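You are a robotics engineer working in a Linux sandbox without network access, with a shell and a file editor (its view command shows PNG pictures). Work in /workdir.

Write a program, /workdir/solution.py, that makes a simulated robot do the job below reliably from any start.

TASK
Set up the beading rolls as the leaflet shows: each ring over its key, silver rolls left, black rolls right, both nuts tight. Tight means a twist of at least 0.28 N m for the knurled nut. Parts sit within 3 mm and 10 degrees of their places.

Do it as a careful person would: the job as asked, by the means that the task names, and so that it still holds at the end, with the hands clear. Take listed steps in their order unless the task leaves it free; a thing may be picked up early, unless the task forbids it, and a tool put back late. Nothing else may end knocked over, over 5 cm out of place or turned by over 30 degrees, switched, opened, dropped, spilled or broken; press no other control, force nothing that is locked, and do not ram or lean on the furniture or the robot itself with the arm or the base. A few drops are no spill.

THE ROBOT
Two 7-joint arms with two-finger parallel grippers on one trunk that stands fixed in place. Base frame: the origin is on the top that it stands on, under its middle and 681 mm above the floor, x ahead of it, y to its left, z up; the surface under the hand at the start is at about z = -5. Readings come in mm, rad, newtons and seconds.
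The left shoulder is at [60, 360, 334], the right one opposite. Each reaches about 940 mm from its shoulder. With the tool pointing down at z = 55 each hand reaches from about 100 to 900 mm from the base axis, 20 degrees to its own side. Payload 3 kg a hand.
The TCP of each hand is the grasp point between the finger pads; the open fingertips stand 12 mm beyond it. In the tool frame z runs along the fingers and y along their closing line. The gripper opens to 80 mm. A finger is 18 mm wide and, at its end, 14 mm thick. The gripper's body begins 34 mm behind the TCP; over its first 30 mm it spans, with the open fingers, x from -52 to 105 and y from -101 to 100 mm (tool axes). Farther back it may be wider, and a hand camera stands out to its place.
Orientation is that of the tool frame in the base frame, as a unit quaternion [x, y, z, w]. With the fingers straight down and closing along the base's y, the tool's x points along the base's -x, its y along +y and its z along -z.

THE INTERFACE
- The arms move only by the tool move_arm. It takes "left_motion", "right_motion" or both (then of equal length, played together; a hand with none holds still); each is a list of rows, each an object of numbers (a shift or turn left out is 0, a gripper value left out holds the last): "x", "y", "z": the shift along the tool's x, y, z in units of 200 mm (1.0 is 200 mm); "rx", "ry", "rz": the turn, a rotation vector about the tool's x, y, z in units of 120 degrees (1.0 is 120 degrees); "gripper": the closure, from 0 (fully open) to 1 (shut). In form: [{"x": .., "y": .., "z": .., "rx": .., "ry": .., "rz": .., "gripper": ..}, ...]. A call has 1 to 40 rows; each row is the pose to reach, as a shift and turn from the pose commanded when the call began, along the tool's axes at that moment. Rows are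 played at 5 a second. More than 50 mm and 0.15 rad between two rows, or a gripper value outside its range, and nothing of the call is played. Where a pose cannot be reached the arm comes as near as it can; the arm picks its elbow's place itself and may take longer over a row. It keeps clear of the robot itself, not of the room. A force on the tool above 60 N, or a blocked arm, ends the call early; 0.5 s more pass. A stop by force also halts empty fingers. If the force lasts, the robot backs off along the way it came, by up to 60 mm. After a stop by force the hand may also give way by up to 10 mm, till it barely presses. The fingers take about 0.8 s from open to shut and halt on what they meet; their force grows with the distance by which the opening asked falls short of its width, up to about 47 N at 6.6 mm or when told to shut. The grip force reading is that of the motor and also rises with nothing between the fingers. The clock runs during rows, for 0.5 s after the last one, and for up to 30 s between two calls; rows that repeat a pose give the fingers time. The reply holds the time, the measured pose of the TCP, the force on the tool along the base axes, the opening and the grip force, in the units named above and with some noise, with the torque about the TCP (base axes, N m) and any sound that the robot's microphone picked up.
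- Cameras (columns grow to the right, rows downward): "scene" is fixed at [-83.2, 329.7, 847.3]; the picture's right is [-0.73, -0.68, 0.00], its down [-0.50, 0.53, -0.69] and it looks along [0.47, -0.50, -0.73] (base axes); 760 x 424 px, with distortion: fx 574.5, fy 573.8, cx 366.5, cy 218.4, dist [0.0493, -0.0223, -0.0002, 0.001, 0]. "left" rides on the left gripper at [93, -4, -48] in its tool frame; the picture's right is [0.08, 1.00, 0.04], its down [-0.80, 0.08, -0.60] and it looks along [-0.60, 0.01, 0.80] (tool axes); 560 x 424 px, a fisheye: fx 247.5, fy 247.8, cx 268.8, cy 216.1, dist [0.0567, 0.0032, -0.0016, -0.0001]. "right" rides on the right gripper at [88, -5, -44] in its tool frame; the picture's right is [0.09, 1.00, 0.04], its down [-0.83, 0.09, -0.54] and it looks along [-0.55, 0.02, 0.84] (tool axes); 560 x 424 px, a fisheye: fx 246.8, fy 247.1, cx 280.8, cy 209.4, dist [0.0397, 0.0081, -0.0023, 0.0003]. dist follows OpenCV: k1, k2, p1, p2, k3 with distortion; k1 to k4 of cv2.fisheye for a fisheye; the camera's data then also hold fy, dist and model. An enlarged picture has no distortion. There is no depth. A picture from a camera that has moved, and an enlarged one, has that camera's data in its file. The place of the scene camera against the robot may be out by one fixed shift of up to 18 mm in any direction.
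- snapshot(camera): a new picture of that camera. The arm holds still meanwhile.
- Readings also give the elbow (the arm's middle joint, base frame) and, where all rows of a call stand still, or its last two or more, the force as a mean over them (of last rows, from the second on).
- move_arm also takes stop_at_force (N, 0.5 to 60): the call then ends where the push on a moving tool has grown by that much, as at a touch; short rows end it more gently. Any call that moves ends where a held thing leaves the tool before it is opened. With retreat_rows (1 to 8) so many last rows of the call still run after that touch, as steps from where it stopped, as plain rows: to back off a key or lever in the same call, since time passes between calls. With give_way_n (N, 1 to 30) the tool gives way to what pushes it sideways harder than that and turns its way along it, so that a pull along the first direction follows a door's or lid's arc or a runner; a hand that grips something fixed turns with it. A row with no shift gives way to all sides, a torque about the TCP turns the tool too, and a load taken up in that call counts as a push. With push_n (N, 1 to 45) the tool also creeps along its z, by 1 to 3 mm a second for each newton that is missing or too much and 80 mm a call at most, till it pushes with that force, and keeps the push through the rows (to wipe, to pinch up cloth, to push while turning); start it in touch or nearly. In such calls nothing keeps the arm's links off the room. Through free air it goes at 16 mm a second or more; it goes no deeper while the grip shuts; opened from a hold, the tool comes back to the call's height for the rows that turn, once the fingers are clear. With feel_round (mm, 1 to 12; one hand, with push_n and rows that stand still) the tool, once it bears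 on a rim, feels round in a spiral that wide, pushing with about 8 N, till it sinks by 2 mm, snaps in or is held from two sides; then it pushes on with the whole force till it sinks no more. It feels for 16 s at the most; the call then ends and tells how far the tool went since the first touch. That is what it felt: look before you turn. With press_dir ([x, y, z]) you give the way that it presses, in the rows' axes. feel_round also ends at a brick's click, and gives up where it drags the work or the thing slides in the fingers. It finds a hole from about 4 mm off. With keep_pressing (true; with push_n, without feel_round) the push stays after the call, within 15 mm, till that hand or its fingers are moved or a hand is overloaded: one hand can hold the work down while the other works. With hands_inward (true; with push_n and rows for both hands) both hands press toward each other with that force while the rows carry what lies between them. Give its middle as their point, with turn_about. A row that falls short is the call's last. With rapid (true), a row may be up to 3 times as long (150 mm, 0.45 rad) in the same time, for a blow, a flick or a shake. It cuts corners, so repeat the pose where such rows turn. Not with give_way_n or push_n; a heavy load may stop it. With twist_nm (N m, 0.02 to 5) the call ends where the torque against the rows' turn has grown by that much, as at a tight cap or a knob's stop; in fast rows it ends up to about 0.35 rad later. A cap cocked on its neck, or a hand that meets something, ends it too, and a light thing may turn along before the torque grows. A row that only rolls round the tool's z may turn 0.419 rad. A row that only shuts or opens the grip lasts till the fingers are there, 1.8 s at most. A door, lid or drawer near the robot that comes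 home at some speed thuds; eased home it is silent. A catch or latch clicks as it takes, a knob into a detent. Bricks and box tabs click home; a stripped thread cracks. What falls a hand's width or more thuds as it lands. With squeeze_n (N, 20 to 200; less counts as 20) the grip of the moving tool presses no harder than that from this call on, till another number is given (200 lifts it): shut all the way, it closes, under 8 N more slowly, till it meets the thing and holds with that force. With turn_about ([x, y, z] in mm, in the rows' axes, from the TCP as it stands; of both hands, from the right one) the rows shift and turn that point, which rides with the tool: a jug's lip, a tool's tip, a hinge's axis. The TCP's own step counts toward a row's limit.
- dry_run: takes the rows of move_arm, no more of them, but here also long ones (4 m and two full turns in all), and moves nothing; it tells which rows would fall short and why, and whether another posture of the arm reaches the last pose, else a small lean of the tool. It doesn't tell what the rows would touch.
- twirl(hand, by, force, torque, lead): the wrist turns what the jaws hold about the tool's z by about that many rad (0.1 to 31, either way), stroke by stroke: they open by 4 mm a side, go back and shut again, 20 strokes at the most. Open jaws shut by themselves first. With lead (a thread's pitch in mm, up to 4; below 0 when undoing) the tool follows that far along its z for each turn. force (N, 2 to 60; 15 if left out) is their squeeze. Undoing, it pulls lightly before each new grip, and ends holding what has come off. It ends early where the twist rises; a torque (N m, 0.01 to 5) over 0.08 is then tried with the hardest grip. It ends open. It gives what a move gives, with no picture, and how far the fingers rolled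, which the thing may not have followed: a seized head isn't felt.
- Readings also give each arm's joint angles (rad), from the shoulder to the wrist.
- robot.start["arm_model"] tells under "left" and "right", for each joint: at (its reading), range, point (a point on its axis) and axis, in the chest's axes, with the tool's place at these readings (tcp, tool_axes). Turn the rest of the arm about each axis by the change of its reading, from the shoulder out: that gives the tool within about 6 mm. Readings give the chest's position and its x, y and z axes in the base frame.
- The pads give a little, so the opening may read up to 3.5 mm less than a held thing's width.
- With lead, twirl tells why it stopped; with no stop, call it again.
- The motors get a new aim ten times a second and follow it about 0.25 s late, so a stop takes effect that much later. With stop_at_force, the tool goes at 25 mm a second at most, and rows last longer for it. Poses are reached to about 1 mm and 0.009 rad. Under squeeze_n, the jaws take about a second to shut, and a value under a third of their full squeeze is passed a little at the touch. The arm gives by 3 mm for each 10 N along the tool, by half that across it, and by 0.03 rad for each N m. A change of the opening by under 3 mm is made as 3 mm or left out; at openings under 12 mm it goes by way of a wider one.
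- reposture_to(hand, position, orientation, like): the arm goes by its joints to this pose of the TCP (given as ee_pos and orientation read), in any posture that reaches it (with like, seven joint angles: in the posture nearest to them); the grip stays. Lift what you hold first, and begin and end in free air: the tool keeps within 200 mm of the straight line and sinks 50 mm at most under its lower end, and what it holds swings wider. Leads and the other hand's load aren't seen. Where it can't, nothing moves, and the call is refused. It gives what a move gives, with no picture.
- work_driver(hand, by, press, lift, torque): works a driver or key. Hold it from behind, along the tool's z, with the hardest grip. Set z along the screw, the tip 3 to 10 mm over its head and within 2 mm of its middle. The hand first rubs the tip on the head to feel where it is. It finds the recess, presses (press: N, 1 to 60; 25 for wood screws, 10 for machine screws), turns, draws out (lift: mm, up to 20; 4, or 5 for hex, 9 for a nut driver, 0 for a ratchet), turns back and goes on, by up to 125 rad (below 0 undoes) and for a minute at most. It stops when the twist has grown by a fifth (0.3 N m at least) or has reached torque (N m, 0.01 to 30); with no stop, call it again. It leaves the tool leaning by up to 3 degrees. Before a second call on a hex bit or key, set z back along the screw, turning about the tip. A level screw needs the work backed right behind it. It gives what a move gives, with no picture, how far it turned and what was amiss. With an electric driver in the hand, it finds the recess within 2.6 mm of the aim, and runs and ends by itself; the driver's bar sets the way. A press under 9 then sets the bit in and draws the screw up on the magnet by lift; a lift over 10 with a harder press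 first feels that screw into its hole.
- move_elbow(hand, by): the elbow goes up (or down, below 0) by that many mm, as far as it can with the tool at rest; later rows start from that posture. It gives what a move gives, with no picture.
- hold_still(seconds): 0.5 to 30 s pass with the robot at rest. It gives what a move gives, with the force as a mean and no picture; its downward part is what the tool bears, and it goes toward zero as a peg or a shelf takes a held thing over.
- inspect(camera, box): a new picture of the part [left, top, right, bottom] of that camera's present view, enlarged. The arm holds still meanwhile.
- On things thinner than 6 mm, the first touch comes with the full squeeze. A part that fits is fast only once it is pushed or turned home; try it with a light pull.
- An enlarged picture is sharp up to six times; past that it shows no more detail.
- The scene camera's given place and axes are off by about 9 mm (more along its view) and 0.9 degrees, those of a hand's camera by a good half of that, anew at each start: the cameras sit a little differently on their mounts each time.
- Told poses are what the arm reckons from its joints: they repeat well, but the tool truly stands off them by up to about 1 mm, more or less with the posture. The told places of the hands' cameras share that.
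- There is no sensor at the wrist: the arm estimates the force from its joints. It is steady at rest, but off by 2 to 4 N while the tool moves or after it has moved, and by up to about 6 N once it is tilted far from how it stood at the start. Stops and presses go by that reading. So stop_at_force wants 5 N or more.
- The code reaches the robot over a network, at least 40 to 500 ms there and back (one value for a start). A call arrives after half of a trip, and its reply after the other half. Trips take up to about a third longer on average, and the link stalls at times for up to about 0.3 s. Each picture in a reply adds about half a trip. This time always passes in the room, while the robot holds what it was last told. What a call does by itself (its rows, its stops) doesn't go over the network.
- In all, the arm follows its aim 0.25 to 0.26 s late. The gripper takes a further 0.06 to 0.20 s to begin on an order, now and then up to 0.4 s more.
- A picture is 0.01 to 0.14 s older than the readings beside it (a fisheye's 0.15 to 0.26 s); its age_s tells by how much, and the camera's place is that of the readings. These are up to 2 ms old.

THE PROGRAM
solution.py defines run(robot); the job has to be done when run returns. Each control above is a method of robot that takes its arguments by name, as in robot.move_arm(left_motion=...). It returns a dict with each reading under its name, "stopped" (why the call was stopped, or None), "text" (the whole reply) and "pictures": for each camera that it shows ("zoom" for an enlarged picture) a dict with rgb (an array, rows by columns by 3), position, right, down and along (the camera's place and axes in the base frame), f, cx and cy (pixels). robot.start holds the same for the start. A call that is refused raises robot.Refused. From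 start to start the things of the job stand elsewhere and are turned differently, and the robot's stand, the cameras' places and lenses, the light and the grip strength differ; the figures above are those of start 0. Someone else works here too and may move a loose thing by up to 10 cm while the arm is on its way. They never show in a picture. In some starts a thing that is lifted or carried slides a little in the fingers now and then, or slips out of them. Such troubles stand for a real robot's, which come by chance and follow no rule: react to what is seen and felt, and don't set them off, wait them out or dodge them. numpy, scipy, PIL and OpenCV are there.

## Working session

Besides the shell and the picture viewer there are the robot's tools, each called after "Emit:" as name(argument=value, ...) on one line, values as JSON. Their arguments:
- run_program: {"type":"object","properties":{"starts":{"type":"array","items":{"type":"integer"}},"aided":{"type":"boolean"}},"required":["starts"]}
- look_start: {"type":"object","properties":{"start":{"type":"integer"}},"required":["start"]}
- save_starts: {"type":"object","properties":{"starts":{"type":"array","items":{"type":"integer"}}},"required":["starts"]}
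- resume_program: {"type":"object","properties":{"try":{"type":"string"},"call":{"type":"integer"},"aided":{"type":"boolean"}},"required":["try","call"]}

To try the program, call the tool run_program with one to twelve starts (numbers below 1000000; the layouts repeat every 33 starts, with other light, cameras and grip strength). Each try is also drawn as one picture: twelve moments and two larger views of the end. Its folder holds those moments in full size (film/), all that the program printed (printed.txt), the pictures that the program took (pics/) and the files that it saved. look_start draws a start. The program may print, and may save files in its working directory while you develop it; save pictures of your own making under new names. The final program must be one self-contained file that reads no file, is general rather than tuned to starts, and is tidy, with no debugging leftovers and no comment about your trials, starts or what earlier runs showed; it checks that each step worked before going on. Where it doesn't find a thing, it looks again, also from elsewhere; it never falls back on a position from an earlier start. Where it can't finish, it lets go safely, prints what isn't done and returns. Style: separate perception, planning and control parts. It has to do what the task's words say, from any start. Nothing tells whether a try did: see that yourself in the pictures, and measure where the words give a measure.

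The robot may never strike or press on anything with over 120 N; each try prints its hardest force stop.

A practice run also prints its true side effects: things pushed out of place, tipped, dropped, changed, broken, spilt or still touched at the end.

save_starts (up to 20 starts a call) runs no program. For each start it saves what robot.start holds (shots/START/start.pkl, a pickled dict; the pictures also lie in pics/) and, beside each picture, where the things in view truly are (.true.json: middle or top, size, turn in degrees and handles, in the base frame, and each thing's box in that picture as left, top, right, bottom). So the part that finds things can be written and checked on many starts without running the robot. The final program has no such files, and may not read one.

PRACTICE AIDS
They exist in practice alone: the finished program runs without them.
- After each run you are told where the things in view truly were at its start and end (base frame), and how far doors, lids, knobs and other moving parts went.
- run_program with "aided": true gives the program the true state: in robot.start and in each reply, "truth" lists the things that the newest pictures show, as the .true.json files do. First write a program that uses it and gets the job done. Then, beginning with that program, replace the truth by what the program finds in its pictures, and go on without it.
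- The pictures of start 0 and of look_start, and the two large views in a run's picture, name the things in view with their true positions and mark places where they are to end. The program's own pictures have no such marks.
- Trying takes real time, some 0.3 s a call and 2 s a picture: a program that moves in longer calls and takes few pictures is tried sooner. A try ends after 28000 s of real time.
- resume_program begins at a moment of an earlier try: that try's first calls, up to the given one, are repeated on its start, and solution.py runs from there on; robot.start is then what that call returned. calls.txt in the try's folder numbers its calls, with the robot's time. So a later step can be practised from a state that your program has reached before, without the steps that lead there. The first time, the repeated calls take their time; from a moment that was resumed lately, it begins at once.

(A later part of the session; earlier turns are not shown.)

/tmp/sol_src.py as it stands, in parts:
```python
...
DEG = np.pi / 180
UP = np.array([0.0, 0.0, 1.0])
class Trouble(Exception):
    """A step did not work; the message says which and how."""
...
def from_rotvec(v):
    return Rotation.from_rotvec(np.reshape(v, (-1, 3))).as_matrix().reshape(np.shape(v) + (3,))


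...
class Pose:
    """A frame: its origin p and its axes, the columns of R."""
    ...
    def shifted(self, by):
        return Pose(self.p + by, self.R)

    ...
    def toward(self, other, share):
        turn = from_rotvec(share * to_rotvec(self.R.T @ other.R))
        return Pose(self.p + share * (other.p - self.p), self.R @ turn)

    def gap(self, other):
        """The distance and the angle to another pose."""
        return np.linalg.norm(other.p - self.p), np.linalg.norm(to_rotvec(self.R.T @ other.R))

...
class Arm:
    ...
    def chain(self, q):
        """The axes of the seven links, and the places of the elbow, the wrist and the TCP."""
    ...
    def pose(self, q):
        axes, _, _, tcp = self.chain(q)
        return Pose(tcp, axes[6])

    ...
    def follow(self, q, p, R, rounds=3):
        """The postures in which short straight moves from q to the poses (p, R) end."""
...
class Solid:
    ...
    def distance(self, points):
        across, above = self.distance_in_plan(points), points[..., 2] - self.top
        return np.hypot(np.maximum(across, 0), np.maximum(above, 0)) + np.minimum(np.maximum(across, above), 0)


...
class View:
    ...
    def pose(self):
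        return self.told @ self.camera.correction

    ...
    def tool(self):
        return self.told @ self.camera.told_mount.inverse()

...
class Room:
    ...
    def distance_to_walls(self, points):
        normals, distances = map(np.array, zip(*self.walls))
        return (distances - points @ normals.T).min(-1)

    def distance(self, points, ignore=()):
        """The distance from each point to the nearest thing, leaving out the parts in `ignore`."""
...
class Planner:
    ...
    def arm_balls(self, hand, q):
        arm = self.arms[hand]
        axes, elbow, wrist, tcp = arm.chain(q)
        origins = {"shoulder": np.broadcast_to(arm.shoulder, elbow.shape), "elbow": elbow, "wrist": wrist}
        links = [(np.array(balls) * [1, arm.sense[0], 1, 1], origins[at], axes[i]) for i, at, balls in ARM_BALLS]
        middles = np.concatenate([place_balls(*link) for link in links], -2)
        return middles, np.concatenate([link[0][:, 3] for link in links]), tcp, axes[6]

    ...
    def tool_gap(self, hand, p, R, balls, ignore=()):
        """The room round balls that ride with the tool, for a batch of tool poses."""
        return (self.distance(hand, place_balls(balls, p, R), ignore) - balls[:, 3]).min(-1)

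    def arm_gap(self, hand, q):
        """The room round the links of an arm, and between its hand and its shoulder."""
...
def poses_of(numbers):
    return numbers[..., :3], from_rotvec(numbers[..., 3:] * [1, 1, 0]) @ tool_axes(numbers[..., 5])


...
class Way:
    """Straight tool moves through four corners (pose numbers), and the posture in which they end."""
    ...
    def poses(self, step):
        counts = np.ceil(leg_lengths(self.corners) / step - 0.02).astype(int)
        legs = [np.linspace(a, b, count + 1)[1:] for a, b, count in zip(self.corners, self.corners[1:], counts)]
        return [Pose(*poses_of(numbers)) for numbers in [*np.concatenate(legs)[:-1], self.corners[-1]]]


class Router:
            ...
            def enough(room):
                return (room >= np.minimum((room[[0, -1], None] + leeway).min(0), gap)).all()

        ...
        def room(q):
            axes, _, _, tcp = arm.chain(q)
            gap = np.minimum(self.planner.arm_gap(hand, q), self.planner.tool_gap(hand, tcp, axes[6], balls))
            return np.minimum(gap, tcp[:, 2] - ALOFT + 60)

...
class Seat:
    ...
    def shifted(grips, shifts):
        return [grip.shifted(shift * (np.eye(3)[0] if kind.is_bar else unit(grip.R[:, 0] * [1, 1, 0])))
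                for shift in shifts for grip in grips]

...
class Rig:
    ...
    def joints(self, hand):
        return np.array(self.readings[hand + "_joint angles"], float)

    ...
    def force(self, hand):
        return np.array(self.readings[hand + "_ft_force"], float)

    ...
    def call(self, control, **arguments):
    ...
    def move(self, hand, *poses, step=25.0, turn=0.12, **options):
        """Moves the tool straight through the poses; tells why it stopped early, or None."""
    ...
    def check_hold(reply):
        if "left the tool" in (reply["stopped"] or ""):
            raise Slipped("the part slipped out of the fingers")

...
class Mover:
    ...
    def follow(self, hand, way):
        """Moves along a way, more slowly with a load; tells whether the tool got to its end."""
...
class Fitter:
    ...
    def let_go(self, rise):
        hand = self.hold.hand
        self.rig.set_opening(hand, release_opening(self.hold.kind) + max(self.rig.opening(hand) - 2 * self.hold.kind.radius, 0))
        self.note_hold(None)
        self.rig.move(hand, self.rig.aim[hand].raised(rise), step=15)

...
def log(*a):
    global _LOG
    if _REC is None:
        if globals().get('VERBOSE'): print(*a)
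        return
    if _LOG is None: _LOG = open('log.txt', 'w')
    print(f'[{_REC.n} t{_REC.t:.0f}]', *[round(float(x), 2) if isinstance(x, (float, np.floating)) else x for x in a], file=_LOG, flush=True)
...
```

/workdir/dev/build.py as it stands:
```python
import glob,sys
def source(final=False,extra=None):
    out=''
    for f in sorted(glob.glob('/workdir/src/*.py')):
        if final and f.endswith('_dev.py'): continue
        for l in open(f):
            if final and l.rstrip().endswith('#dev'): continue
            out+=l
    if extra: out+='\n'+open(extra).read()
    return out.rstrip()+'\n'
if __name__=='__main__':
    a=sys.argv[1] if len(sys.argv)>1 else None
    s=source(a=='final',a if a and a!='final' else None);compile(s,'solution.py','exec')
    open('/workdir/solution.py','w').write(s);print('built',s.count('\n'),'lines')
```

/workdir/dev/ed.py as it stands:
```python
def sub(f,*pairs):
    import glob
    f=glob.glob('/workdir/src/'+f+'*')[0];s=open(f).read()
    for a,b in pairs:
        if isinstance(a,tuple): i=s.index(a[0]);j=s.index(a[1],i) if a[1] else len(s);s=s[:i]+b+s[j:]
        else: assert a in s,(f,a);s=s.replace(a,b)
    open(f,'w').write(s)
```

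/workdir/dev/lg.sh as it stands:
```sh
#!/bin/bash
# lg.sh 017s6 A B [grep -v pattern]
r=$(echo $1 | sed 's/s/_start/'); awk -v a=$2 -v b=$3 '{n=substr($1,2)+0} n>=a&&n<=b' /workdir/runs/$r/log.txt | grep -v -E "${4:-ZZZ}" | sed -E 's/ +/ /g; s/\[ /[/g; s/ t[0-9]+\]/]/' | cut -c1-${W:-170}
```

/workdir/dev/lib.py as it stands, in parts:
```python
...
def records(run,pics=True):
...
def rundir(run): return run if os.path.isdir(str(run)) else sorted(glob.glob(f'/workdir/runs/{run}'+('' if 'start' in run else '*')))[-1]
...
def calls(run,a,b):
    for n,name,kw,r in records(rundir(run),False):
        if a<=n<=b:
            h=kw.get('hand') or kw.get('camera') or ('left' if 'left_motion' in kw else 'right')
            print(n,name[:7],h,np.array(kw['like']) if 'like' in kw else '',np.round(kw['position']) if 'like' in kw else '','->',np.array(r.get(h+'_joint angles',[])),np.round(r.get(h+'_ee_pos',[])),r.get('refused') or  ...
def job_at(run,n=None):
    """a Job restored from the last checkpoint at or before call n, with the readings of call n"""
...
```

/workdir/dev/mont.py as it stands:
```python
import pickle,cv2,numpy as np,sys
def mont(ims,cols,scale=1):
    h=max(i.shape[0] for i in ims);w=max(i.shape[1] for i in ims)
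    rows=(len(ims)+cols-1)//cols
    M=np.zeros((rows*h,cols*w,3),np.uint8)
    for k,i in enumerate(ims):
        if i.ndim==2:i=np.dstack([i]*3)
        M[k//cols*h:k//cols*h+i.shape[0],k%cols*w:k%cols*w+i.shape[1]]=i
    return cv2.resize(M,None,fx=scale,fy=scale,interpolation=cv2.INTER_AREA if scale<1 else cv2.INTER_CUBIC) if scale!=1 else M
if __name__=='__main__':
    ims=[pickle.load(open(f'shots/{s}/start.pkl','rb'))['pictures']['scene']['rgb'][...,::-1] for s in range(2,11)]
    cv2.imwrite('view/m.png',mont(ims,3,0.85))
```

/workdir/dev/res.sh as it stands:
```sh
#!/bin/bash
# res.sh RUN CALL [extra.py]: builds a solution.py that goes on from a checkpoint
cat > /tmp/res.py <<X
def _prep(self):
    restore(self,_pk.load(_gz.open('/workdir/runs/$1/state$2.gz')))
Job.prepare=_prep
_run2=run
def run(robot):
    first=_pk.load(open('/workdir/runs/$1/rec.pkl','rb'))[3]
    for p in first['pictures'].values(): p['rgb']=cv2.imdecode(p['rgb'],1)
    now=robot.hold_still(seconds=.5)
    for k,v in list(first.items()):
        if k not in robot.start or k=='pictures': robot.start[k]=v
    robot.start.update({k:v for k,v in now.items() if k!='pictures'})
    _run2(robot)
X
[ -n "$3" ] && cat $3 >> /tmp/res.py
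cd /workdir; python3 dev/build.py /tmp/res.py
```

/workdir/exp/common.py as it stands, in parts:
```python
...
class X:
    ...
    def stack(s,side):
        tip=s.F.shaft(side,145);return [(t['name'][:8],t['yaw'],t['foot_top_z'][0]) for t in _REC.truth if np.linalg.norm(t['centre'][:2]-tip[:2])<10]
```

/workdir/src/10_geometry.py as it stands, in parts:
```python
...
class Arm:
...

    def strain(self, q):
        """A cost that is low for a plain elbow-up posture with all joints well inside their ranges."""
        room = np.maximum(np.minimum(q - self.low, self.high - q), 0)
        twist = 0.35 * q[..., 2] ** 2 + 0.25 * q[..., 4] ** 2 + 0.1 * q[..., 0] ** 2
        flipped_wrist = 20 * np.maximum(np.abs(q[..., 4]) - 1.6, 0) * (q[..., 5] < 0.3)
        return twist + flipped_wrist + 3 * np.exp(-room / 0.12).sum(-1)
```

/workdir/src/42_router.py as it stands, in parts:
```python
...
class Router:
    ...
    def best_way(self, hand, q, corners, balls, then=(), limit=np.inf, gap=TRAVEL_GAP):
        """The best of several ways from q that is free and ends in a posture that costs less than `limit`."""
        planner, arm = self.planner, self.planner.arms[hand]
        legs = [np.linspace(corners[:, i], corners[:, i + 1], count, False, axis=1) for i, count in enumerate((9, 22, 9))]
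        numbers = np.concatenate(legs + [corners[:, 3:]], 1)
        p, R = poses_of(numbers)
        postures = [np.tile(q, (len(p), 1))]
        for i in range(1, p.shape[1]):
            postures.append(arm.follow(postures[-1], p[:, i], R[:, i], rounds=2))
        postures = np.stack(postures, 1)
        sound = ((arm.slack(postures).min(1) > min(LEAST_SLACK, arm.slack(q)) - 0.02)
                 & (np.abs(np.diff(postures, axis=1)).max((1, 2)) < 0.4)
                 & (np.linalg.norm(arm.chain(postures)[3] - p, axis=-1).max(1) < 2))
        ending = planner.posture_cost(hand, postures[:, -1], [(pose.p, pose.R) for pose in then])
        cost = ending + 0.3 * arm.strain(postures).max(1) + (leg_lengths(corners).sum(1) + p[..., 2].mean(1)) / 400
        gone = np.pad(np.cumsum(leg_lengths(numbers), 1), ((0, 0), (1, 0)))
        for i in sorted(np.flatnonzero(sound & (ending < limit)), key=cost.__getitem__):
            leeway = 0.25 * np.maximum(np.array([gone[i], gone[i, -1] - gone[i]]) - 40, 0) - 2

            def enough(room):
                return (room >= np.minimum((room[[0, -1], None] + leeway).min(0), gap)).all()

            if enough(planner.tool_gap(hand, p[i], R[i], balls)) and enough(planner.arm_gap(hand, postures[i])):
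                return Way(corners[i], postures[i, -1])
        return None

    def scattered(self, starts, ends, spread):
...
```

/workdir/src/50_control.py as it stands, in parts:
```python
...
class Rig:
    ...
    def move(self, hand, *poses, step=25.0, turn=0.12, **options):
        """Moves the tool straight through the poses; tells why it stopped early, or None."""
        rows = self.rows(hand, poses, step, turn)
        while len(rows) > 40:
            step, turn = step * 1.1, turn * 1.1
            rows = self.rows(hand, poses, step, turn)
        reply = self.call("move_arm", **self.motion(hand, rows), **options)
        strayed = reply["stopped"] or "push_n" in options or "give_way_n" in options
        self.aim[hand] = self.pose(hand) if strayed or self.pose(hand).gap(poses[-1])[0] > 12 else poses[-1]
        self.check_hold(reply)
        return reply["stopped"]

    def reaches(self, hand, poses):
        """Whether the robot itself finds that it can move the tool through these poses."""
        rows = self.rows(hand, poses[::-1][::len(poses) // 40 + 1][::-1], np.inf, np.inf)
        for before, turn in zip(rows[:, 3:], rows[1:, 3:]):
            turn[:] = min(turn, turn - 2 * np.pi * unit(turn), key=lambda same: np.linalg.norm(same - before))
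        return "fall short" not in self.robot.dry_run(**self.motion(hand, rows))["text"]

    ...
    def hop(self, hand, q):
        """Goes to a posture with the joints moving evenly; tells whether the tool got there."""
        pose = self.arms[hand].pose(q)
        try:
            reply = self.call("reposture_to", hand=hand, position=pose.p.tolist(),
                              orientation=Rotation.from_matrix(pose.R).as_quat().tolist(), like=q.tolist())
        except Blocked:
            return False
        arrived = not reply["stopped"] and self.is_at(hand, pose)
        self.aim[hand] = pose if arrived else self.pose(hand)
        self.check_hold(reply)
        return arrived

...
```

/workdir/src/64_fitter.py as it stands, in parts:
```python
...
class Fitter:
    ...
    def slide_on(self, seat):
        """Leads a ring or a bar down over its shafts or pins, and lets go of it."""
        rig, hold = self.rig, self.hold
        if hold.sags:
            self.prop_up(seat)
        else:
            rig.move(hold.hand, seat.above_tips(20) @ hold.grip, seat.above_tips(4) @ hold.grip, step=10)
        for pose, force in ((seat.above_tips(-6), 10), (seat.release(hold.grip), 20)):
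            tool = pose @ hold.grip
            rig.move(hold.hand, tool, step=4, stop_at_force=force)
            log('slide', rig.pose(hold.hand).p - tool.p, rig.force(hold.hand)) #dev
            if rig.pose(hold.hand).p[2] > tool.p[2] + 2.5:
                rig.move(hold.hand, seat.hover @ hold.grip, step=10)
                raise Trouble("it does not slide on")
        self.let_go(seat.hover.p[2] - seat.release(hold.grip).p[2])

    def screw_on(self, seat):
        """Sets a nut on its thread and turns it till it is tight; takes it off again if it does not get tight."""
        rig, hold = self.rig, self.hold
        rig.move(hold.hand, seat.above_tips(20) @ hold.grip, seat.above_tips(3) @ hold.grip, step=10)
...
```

```bash
cd /workdir; python3 dev/sum.py 023; n=$(grep "=== SEAT right twin" runs/023_start10/log.txt | sed -E 's/^\[([0-9]+).*/\1/'); dev/lg.sh 023s10 $n 330 'way|hop|dry_run' | head -40
```

```text
023_start4 t1174 The roll set is assembled.
     |RigLonSpa: it does not stand as it seem@127, REFUSED reposture_to it found no way the@139x4, blk@142, no arm gets there@142 |SteBri: the fingers did not get it@357
023_start5 t1188 The roll set is assembled.
     |RigTriGroRol: it does not stand as it seem@168, the part slipped out of the @176x2 |LefShoSpa: NOTE step clear@223x4 |LefBraBus: the part slipped out of the @319
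023_start7 t1146 The roll set is assembled.
     |RigTriGroRol: NOTE take back@176 |RigKnuNut: blk@372x2, NOTE step clear@384x13, REFUSED reposture_to it found no way the@388, no arm gets there@416
023_start9 t1210 The roll set is assembled.
     |LefBraBus: the part slipped out of the @279 |SteBri: STOP 'stopped in row 17 (right hand): the arm was blocked (forear@323, WAY FAILED right stopped in row 17 (righ@323 |LefKnuNut: the part slipped out of the @359x2, NOTE step clear@387x2 |RimGui: blk@440x4, no arm gets there@451, the part slipped out of the @477
023_start10 t654 ND right twin grooved roll -it does not slide on
     |LefTriRidRol: it does not stand as it seem@145 |RigTriGroRol: it does not stand as it seem@169, NOTE take back@189 |RigShoSpa: NOTE take back@235 |LefTwiRidRol: it does not slide on@259x3 |RigTwiGroRol: it does not slide on@302x12
023_start11 t1153 The roll set is assembled.
     |RigTriGroRol: it does not stand as it seem@167 |LefShoSpa: it does not stand as it seem@197 |RigTwiGroRol: NOTE take back@282 |LefBraBus: it is not where it was seen@295 |RimGui: it does not slide on@445
023_start12 t1213 The roll set is assembled.
     |LefTwiRidRol: the fingers did not get it@233
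023_start13 t1424 The roll set is assembled.
     |RigTriGroRol: it does not stand as it seem@168 |RigShoSpa: blk@214 |RigBraBus: REFUSED reposture_to it found no way the@329, blk@329, no arm gets there@329 |SteBri: blk@349x3, no arm gets there@349 |RimGui: the fingers did not get it@451, NOTE step clear@451x12
[286] SEATED left twin ridged roll [0.14 0.67 0.07] q 0.56
[286] === SEAT right twin grooved roll cpu 39.85
[286] approach left [188.63 -169.9 21.77] cost 2.02 [1.01 0.42 0.3 2.23 -0.24 0.52 1.66]
[291] measure twin grooved roll [0.52 -0.41 -0.88] dz -0.88 dyaw -0.34 q 0.73
[293] grasp -0.33
[294] approach left [321.59 -221.09 114.91] cost 0.21 [0.96 0.42 0.2 1.86 -0.11 0.87 -1.57]
[298] held [-0.85 -0.78 1.26] [0.14 0.17 0.93] q 0.76
[300] slide [-0.07 -0.37 1.04] [-0.4 -0.1 -2.3]
[301] move_arm {'stopped': 'stopped in row 11 (left hand): the force on the tool changed by as much as was asked'}
[301] slide [0.03 0.13 21.69] [1.6 -0.1 -2.8]
[302] TROUBLE Trouble('it does not slide on')
[302] approach left [322.67 -221.53 114.91] cost 0.2 [0.95 0.42 0.22 1.85 -0.11 0.87 -1.56]
[306] held [-0.13 -0. -0.09] [-0.02 0.91 -0.25] q 0.74
[308] slide [-0.26 -0.1 0.44] [0.6 -1.2 -3. ]
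[309] move_arm {'stopped': 'stopped in row 11 (left hand): the force on the tool changed by as much as was asked'}
[309] slide [-0.26 0.1 21.49] [0.7 0. -2.5]
[310] TROUBLE Trouble('it does not slide on')
[310] approach left [322.76 -221.5 114.91] cost 0.19 [0.93 0.42 0.23 1.85 -0.1 0.87 -1.57]
[314] held [-0.1 0. -0.04] [-0.01 0.49 0.19] q 0.74
[316] slide [-0.35 -0.04 0.59] [1.1 -1.3 -2. ]
[317] move_arm {'stopped': 'stopped in row 11 (left hand): the force on the tool changed by as much as was asked'}
[317] slide [0.35 -0.24 21.79] [0.8 0.7 -1.8]
[318] TROUBLE Trouble('it does not slide on')
[318] approach left [322.85 -221.46 114.91] cost 0.19 [0.96 0.42 0.2 1.85 -0.07 0.87 -1.59]
[322] held [0.03 -0. -0.09] [-0.02 0.52 -0.12] q 0.74
[324] slide [-0.1 -0.61 0.48] [0.1 0. -2.8]
[325] move_arm {'stopped': 'stopped in row 11 (left hand): the force on the tool changed by as much as was asked'}
[325] slide [0.1 0.39 21.39] [1.8 0.5 -2.2]
[326] TROUBLE Trouble('it does not slide on')
[326] approach left [322.8 -221.49 114.91] cost 0.18 [0.92 0.43 0.23 1.85 -0.08 0.88 -1.59]
[330] held [-0.04 -0. -0.03] [-0. 0.36 0. ] q 0.75
```

```bash
cd /workdir && cat dev/vv.py; grep -E "SEATED|bundle|survey done" runs/023_start10/log.txt | cut -c1-200; python3 dev/vv.py 3 1 023s10:291,298,306
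```

```text
exec(open('/workdir/dev/lib.py').read())
# vv.py cols scale run:calls run:calls ...
ims=[]
for a in sys.argv[3:]:
    run,sel=a.split(':');ns=[n for p in sel.split(',') for n in (range(int(p.split('-')[0]),int(p.split('-')[1])+1) if '-' in p else [int(p)])]
    run=run.replace('s','_start');rig,V=load(rundir(run),ns);ims+=[tag(v.rgb,run.split('start')[1]+':'+str(n)) for n,v in V.items()]
save(ims,int(sys.argv[1]),float(sys.argv[2]))
[93 t129] bundle 18 views 58 marks, miss [0.14 0.23 0.46] arm [0.36 0.34 0.16] [-0.97  6.33 -7.81 -0.15  0.3   0.07  1.76  0.69  7.79 -0.18  0.34 -0.03]
[93 t129] bundle 18 views 148 marks, miss [0.25 0.48 1.16] arm [0.4  0.37 0.16] [-1.29  6.13 -7.25 -0.12  0.36  0.02  2.14 -0.02  8.23 -0.24  0.31 -0.09]
[93 t129] bundle 18 views 149 marks, miss [0.27 0.43 1.1 ] arm [0.41 0.38 0.16] [-1.31  6.09 -7.15 -0.12  0.35  0.02  2.18 -0.09  8.26 -0.25  0.31 -0.09]
[93 t129] survey done 25 [ 312.59 -188.74   16.82] 0.9 0.88 cpu 28.37
[115 t191] SEATED left long spacer [ 0.72 -0.44  0.2 ] q 0.64
[137 t232] SEATED right long spacer [-0.23  0.71  0.88] q 0.53
[164 t277] SEATED left triple ridged roll [ 0.95 -0.12  0.02] q 0.62
[189 t318] SEATED right triple grooved roll [ 1.72 -0.26  1.94] q 0.28
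[213 t361] SEATED left short spacer [1.5  1.34 0.27] q 0.69
[235 t402] SEATED right short spacer [-1.19  1.25  5.94] q 0.26
[286 t484] SEATED left twin ridged roll [0.14 0.67 0.07] q 0.56
```

View /workdir/view/m.png

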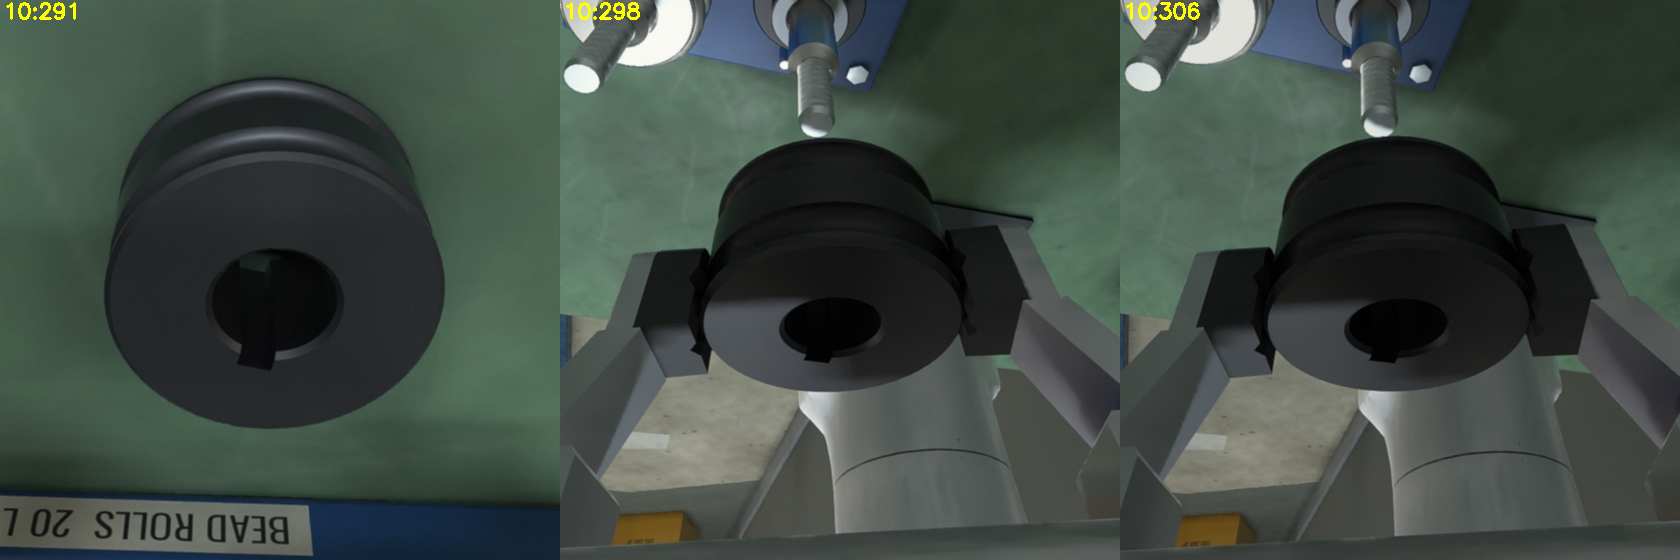

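```bash
cd /workdir && W=260 dev/lg.sh 023s9 319 326; echo; W=150 dev/lg.sh 023s11 436 456 'way|hop|dry_run'; echo; W=260 dev/lg.sh 023s4 134 140 | tail -5; echo;  W=150 dev/lg.sh 023s13 440 470 'dry_run'
```

```text
[321] SEATED right brass bush [-0.07 0.01 0.11] q 0.77
[321] === SEAT steady bridge cpu 38.57
[321] approach right [392.39 -450.36 11.64] cost 1.9 [-0.18 0.04 -0.08 2.89 0.01 0.21 -1. ]
[323] move_arm {'stopped': 'stopped in row 17 (right hand): the arm was blocked (forearm on something outside)'}
[323] WAY FAILED right stopped in row 17 (right hand): the arm was blocked (forearm on something outside); the commanded pose is now the measured one (np.float64(444.0312647032512), np.float64(0.4649881254990768))
[325] way right 7 [[407, -91, 343], [415, -88, 346], [408, -86, 436], [434, -77, 440]] off 0.01 [-1.4 0.64 2.23 2.16 -0.39 1.29 -0.2 ]

[438] held [-0.54 0.43 0.31] [-0.32 -0. 0.25] q 0.89
[438] approach right [327.98 -128.75 40.63] cost 0.25 [0.84 0.27 0.14 2.4 -0.58 1.32 -0.28]
[442] held [0.03 -0.03 -0.06] [0.09 0.16 -0.03] q 0.87
[442] tip [-3.74 3.21 0. ] 0.34
[444] move_arm {'stopped': 'stopped in row 3 (right hand): the force on the tool changed by as much as was asked'}
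[444] slide [0.97 0.35 3.49] [2.4 -3.9 0.9]
[445] TROUBLE Trouble('it does not slide on')
[445] approach right [328.03 -128.75 40.71] cost 0.25 [0.83 0.27 0.14 2.4 -0.58 1.31 -0.28]
[449] held [-0.05 -0.04 -0.01] [0.12 0.07 0.02] q 0.87
[449] tip [-3.12 2.61 0. ] 0.12
[451] slide [0.36 0.27 0.8 ] [4. -4.7 5.2]
[452] slide [0.06 0.17 0.7 ] [4.5 -2.8 3.2]
[456] SEATED rim guide [-0.16 0.02 0.59] q 0.83

[134] grasp -1.26
[135] approach right [309.76 -144.09 132.77] cost 1.45 [0.5 -0.51 0.25 2.89 0.17 0.75 -2.13]
[137] way right 26 [[346, -461, 84], [331, -500, 357], [476, -367, 450], [471, -326, 440]] off 0.03 [1.79 1.07 -2.23 2.19 0.78 1.72 1.57]
[139] REFUSED reposture_to it found no way there; nothing moved
[140] REFUSED reposture_to it found no way there; nothing moved

[441] approach right [405.01 310.3 14.33] cost 2.71 [0.78 0.97 0.57 1.53 -1.76 1.04 -1.02]
[443] way left 12 [[460, 320, 94], [460, 319, 253], [442, 272, 338], [425, 229, 440]] off 0.01 [1.13 -0.63 -0.63 2.25 -0.28 1.5 0.81]
[444] hop left 1 0.0 [0. -0.6 0. 1.6 0. 1.7 0. ]
[446] way right 31 [[396, -360, 769], [397, -334, 752], [403, 140, 421], [405, 310, 84]] off 0.03 [0.94 0.9 0.35 1.52 -1.62 0.93 -1. ]
[449] measure rim guide [-0.6 -1.08 -0.87] dz -0.87 dyaw -1.04 q 0.85
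[451] TROUBLE Lost('the fingers did not get it')
[451] NOTE step clear
[452] NOTE step clear
[453] NOTE step clear
[454] NOTE step clear
[455] NOTE step clear
[456] NOTE step clear
[457] NOTE step clear
[458] NOTE step clear
[459] NOTE step clear
[460] NOTE step clear
[461] NOTE step clear
[462] NOTE step clear
[465] hop right 2 0.01 [0. -0.6 0. 1.6 0. 1.7 0. ]
[467] way left 14 [[396, 360, 769], [396, 360, 769], [466, 256, 321], [466, 256, 321]] off 0.0 [0.29 -0.24 0.11 2.35 -0.34 1.28 -0.87]
[469] stock rim guide [459.31 319.44 26.95] 9.07 0.87 (0.87, 0.5, 1.17, 1, 1.0) True
[469] approach right [404.17 310.63 14.33] cost 2.76 [0.76 0.98 0.6 1.52 -1.77 1.08 -1.02]
```

```bash
cd /workdir && cat > /tmp/a.py <<'E'
exec(open('/workdir/dev/lib.py').read())
job=job_at('023_start9',323);pl=job.mover.planner;q=job.rig.joints('right');m,rad,tcp,ax=pl.arm_balls('right',q[None])
print(q,tcp,job.rig.force('right'),job.rig.readings['right_elbow']);print(np.c_[m[0],rad,job.room.distance(m[0])-rad,job.room.distance_to_walls(m[0])-rad].round()[4:])
calls('023_start9',316,323)
for n,name,kw,r in records(rundir('023_start9'),False):
    if n==0: print(r['pictures']['scene']['position'])
    if n==323: print(r['text'][:300], len(kw['right_motion']))
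calls('023_start4',137,146);calls('023_start13',449,464)
E
python3 /tmp/a.py | sed -E 's/ +/ /g'; ls runs/023_start9/film
```

```text
[-1.49 0.72 2.18 2.47 -0.46 1.02 -0.12] [[407.58 -92.17 342.28]] [ 0.2 -0.3 -0.6] [141.9, -526.0, 603.0]
[[ 70. -488. 481. 62. 55. 55.]
 [ 87. -493. 561. 62. 46. 46.]
 [ 108. -494. 633. 58. 46. 46.]
 [ 176. -557. 574. 58. -16. -16.]
 [ 222. -485. 615. 62. 46. 46.]
 [ 257. -412. 615. 60. 118. 118.]
 [ 273. -363. 598. 58. 168. 168.]
 [ 253. -285. 584. 45. 261. 261.]
 [ 261. -219. 564. 42. 307. 330.]
 [ 298. -170. 539. 55. 252. 360.]
 [ 365. -212. 528. 55. 201. 297.]
 [ 389. -175. 536. 50. 178. 275.]]
316 move_ar right -> [-0.94 0.32 1.87 2.62 -0.49 0.68 -0.13] [292. -7. 182.] 
317 move_ar right -> [-0.61 0.15 1.55 2.65 -0.31 0.51 -0.26] [293. -7. 143.] 
318 move_ar right -> [-0.61 0.15 1.55 2.65 -0.31 0.51 -0.26] [293. -7. 143.] 
319 move_ar right -> [-1.08 0.4 2.04 2.59 -0.5 0.81 -0.12] [293. -7. 218.] 
320 hold_st right -> [-1.07 0.4 2.03 2.59 -0.5 0.81 -0.12] [293. -7. 218.] 
321 inspect right -> [] [] 
322 dry_run right -> [] [] 
323 move_ar right -> [-1.49 0.72 2.18 2.47 -0.46 1.02 -0.12] [407. -91. 343.] stopped in row 17 (right hand): the arm was blocked (forearm on something outside); the co
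[-1163.1 2196.1 1194.1]
t: 515.9
left_ee_pos: [396.2, 360.6, 768.8]
left_orientation: [0.0, 0.976, -0.001, 0.218]
left_ft_force: [-2.0, 2.3, 0.5]
left_wrist_torque: [-0.15, -0.21, -0.13]
left_gripper_width: 66.6
left_finger_force: 0.1
left_joint angles: [-0.014, -0.599, 0.005, 1.599, 0.009, 1.702, -0.007]
left_elbow: [-50. 32
137 move_ar right -> [ 1.79 1.07 -2.23 2.19 0.78 1.72 1.57] [ 471. -326. 440.] 
138 repostu right [ 1.66 0.36 -1.85 1.32 0.38 2.41 0.07] [ 448. -256. 613.] -> [ 1.67 0.36 -1.85 1.32 0.39 2.4 0.07] [ 448. -256. 614.] 
139 repostu right [ 0.44 -0.7 0.12 2.43 0.08 1.41 -2.19] [ 342. -165. 440.] -> [] [] it found no way there; nothing moved
140 repostu right [ 0.44 -0.7 0.12 2.43 0.08 1.41 -2.19] [ 342. -165. 440.] -> [] [] it found no way there; nothing moved
141 repostu right [ 1.1 -0.33 -0.78 2. 0.05 1.74 -0.53] [ 448. -234. 443.] -> [] [] it found no way there; nothing moved
142 repostu right [ 0.31 -0.44 -0.03 2.16 0.01 1.8 -0.32] [ 384. -267. 454.] -> [] [] it found no way there; nothing moved
143 dry_run right -> [] [] 
144 move_ar right -> [ 2.51 1.16 -2.45 2.25 0.66 1.88 -2.8 ] [ 315. -149. 489.] 
145 move_ar right -> [ 2.66 1.31 -1.91 2.78 1.16 1.44 -2.86] [ 310. -145. 217.] 
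146 hold_st right -> [ 2.66 1.31 -1.91 2.78 1.16 1.44 -2.86] [ 310. -145. 217.] 
449 inspect right -> [] [] 
450 move_ar right -> [ 0.98 1.06 0.31 1.42 -1.66 0.92 -0.93] [401. 313. 16.] 
451 move_ar right -> [ 0.93 0.91 0.36 1.52 -1.62 0.93 -1. ] [401. 312. 86.] 
452 move_ar right -> [ 0.89 0.83 0.38 1.57 -1.56 0.93 -1.05] [414. 300. 116.] 
453 move_ar right -> [ 0.83 0.71 0.4 1.7 -1.55 0.85 -1.07] [409. 280. 146.] 
454 move_ar right -> [ 0.82 0.65 0.38 1.73 -1.6 0.83 -0.95] [423. 275. 177.] 
455 move_ar right -> [ 0.82 0.66 0.39 1.64 -1.54 0.85 -0.95] [441. 293. 206.] 
456 move_ar right -> [ 0.82 0.65 0.44 1.6 -1.45 0.85 -1.04] [422. 316. 236.] 
457 move_ar right -> [ 0.79 0.53 0.47 1.72 -1.41 0.82 -1.11] [401. 297. 264.] 
458 move_ar right -> [ 0.75 0.45 0.48 1.77 -1.36 0.8 -1.1 ] [405. 282. 295.] 
459 move_ar right -> [ 0.71 0.46 0.51 1.68 -1.2 0.84 -1.25] [428. 283. 325.] 
460 move_ar right -> [ 0.69 0.48 0.53 1.57 -1.12 0.9 -1.42] [447. 292. 354.] 
461 move_ar right -> [ 0.61 0.35 0.58 1.7 -1.01 0.83 -1.51] [425. 268. 385.] 
462 move_ar right -> [ 0.59 0.36 0.58 1.63 -0.97 0.81 -1.53] [446. 273. 414.] 
463 move_ar right -> [ 0.63 0.37 0.58 1.55 -0.99 0.87 -1.56] [443. 286. 444.] 
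464 repostu right [ 0.05 -0.57 0.37 1.58 -0.78 1.62 -1.48] [ 397. -287. 841.] -> [ 0.05 -0.57 0.36 1.58 -0.78 1.62 -1.48] [ 397. -287. 841.] 
00_0s.png
01_36s.png
02_76s.png
03_103s.png
04_167s.png
05_239s.png
06_335s.png
07_465s.png
08_641s.png
09_847s.png
10_1084s.png
11_1211s.png
```

```bash
cd /workdir && cat > /tmp/a.py <<'E'
exec(open('/workdir/dev/lib.py').read())
job=job_at('023_start9',321);pl=job.mover.planner;q=job.rig.joints('right');arm=job.rig.arms['right'];P=job.rig.pose('right');print(pl.arm_gap('right',q))
for n,name,kw,r in records(rundir('023_start9'),False):
    if n==323:
        for i,row in enumerate(kw['right_motion']):
            T=P@Pose([200*row[k] for k in 'xyz'],from_rotvec(np.array([row[k]*120*DEG for k in('rx','ry','rz')])));q=arm.follow(q,T.p,T.R)
            if i<8 or i%3==0: print(i,T.p.round(),q,pl.arm_gap('right',q).round())
print([(n.round(2),round(o)) for n,o in job.room.walls[7:]])
E
python3 /tmp/a.py | sed -E 's/ +/ /g'; python3 - <<'E'
import cv2
cv2.imwrite('/workdir/view/m.png',cv2.resize(cv2.imread('/workdir/runs/023_start9/film/07_465s.png'),None,fx=1,fy=1))
E
```

```text
103.93495718432206
0 [284. 21. 235.] [-0.98 0.38 2. 2.51 -0.4 0.86 -0.16] 114.0
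1 [275. 49. 253.] [-0.87 0.34 1.95 2.42 -0.29 0.92 -0.21] 109.0
2 [266. 77. 271.] [-0.75 0.28 1.88 2.32 -0.17 0.97 -0.26] 100.0
3 [258. 105. 289.] [-0.6 0.21 1.76 2.22 -0.04 1.04 -0.33] 95.0
4 [249. 133. 306.] [-0.27 0.12 1.44 2.11 0.1 1.11 -0.41] 92.0
5 [240. 161. 324.] [-0.09 0.27 1.33 1.99 -0.01 1.17 -0.3 ] 108.0
6 [259. 133. 326.] [-0.4 0.08 1.53 2.07 0.17 1.15 -0.44] 95.0
7 [277. 105. 328.] [-0.92 0.17 2.03 2.16 0.07 1.1 -0.37] 111.0
9 [314. 48. 332.] [-1.09 0.38 2.12 2.29 -0.15 1.06 -0.23] 113.0
12 [370. -36. 338.] [-1.37 0.59 2.2 2.42 -0.34 1.02 -0.15] 30.0
15 [ 426. -120. 345.] [-1.58 0.73 2.19 2.49 -0.46 1. -0.15] -27.0
18 [ 482. -204. 351.] [-1.73 0.81 2.11 2.48 -0.52 0.96 -0.21] -62.0
21 [ 507. -277. 330.] [-1.83 0.85 2.01 2.48 -0.57 0.93 -0.26] -79.0
24 [ 473. -329. 255.] [-1.97 0.82 1.94 2.63 -0.69 0.88 -0.27] -80.0
27 [ 438. -381. 180.] [-2.06 0.72 1.8 2.74 -0.85 0.77 -0.28] -67.0
30 [ 403. -433. 106.] [-1.98 0.53 1.51 2.79 -1.04 0.58 -0.25] -43.0
[(array([-0.26, -0.97, 0.04]), 607), (array([-0.17, -0.98, 0.04]), 618), (array([-0.09, -1. , 0.04]), 623), (array([ 0. , -1. , 0.04]), 624), (array([ 0.09, -1. , 0.04]), 635), (array([ 0.17, -0.98, 0.04]), 685), (array([ 0.26, -0.97, 0.04]), 733)]
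```

View /workdir/view/m.png

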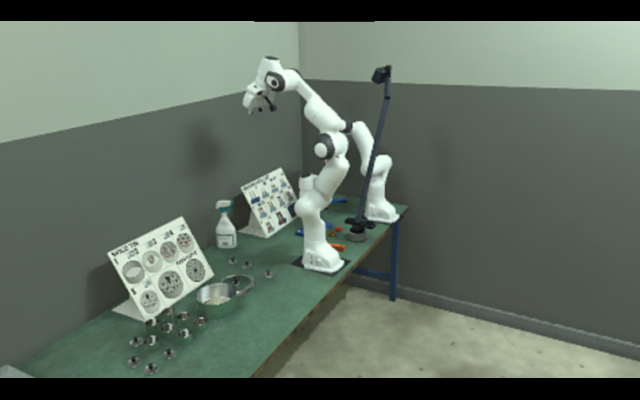

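```bash
cd /workdir && grep -h " way " runs/023*/log.txt | grep -o "off [0-9.]*" | awk '{print $2}' | sort -n | awk '{a[NR]=$1} END{print NR,a[int(NR*.5)],a[int(NR*.9)],a[int(NR*.97)],a[int(NR*.99)],a[NR]}'; cat > /tmp/e.py <<'E'
exec(open('/workdir/dev/ed.py').read())
sub('42',(('        postures = [np.tile(q, (len(p), 1))]','        sound = '),'        postures = arm.trace(np.tile(q, (len(p), 1)), p, R)\n'),
('axis=-1).max(1) < 2))','axis=-1)[:, 1:].max(1) < 2))'),
('''            if enough(planner.tool_gap(hand, p[i], R[i], balls)) and enough(planner.arm_gap(hand, postures[i])):
                return Way(corners[i], postures[i, -1])
        return None
''','''            if (enough(planner.tool_gap(hand, p[i], R[i], balls)) and enough(planner.arm_gap(hand, postures[i]))
                    and self.is_foreseeable(arm, numbers[i], postures[i])):
                return Way(corners[i], postures[i, -1])
        return None

    def is_foreseeable(self, arm, numbers, postures):
        """Whether the elbow takes the same course in finer steps from slightly different postures."""
        finer = np.concatenate([*np.linspace(numbers[:-1], numbers[1:], 3, False, axis=1), numbers[-1:]])
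        starts = postures[0] + self.random.normal(0, 0.006, (4, 7))
        again = arm.trace(starts, *poses_of(finer[None]))[:, ::3]
        return np.linalg.norm(arm.chain(again)[1] - arm.chain(postures)[1], axis=-1).max() < 20
'''))
sub('10',('''    def strain(self''','''    def trace(self, q, p, R):
        """The postures through which each of q goes along its row of the poses (p, R), the first being where it is."""
        postures = [q]
        for i in range(1, p.shape[1]):
            postures.append(self.follow(postures[-1], p[:, i], R[:, i], rounds=2))
        return np.stack(postures, 1)

    def strain(self'''))
sub('50',(('        strayed = reply','        self.check_hold(reply)\n        return reply["stopped"]'),'''        self.note_aim(hand, poses[-1], reply["stopped"], 10.0 if options else 1.3)
'''),
('''    def reaches(''','''    def note_aim(self, hand, meant, stopped, within):
        """Keeps track of the pose that the robot holds as commanded, from which the next rows count."""
        measured = self.pose(hand)
        strayed = stopped or meant.gap(measured)[0] > within
        self.aim[hand] = measured if strayed else meant.toward(measured, 0.3 * (within < 2))

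    def feel_round(self, hand):
        """Presses lightly downward and circles till what the hand holds sinks over the rim that it bears on."""
        down = (-UP @ self.aim[hand].R).tolist()
        reply = self.call("move_arm", **{hand + "_motion": [{"z": 0.0}] * 3}, push_n=8, feel_round=3, press_dir=down)
        self.aim[hand] = self.pose(hand)
        self.check_hold(reply)

    def reaches('''),
('        self.aim[hand] = pose if arrived else self.pose(hand)\n','        self.aim[hand] = self.pose(hand)\n'))
sub('64',(('            if rig.pose(hold.hand).p[2] > tool.p[2] + 2.5:\n','        self.let_go(seat.hover'),'''            if rig.pose(hold.hand).p[2] > tool.p[2] + 2.5:
                rig.feel_round(hold.hand)
                log('NOTE felt', rig.pose(hold.hand).p - tool.p, rig.force(hold.hand)) #dev
                seat = replace(seat, pose=seat.pose.shifted((rig.pose(hold.hand).p - tool.p) * [1, 1, 0]))
            if rig.pose(hold.hand).p[2] > tool.p[2] + 2.5:
                rig.move(hold.hand, seat.hover @ hold.grip, step=10)
                raise Trouble("it does not slide on")
'''))
E
python3 /tmp/e.py; dev/res.sh 023_start10 286
```

```text
460 0.01 0.04 0.07 0.13 0.52
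built 2604 lines
```

Emit:
resume_program(try="023_start10", call=286)

```text
start 10: the program ran to its end; ended at 1100 s after 154 calls; force stops 0; side effects: none; picture: runs/024_start10/film.png
truly, at the start (base frame, mm): long spacer middle [341.0, 48.0, 9.0], turned -157.0 degrees; triple ridged roll middle [447.0, -132.0, 9.0], turned -140.0 degrees; short spacer middle [215.0, -390.0, 4.0], turned -65.0 degrees; twin ridged roll middle [414.0, 14.0, 10.0], turned -102.0 degrees; brass bush middle [261.0, -24.0, 4.0], turned -104.0 degrees; long spacer middle [287.0, -451.0, 9.0], turned -26.0 degrees; triple grooved roll middle [376.0, 118.0, 9.0], turned 159.0 degrees; short spacer middle [397.0, -349.0, 4.0], turned -10.0 degrees; twin grooved roll middle [189.0, -169.0, 10.0], turned 79.0 degrees; brass bush middle [446.0, -306.0, 4.0], turned -174.0 degrees; steady bridge middle [371.0, -616.0, 4.0], turned -35.0 degrees; rim guide middle [310.0, 211.0, 10.0], turned -114.0 degrees; knurled nut middle [433.0, -402.0, 5.0], turned -36.0 degrees; knurled nut middle [181.0, 53.0, 5.0], turned 127.0 degrees; leaflet middle [612.0, -207.0, 128.0], turned -92.0 degrees; cup lid middle [492.0, 352.0, 9.0], turned 45.0 degrees
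truly, at the end (base frame, mm): long spacer middle [322.0, -156.0, 28.0], turned -93.0 degrees; triple ridged roll middle [322.0, -155.0, 51.0], turned -90.0 degrees; short spacer middle [322.0, -220.0, 70.0], turned -91.0 degrees; twin ridged roll middle [322.0, -155.0, 90.0], turned -91.0 degrees; brass bush middle [322.0, -155.0, 110.0], turned -90.0 degrees; long spacer middle [322.0, -220.0, 28.0], turned -89.0 degrees; triple grooved roll middle [322.0, -220.0, 51.0], turned -91.0 degrees; short spacer middle [322.0, -155.0, 70.0], turned -89.0 degrees; twin grooved roll middle [322.0, -220.0, 90.0], turned -90.0 degrees; brass bush middle [322.0, -221.0, 110.0], turned -90.0 degrees; steady bridge middle [322.0, -187.0, 124.0], turned 89.0 degrees; rim guide middle [271.0, -188.0, 30.0], turned 90.0 degrees; knurled nut middle [322.0, -155.0, 139.0], turned 84.0 degrees; knurled nut middle [322.0, -220.0, 139.0], turned -24.0 degrees
The roll set is assembled.
```

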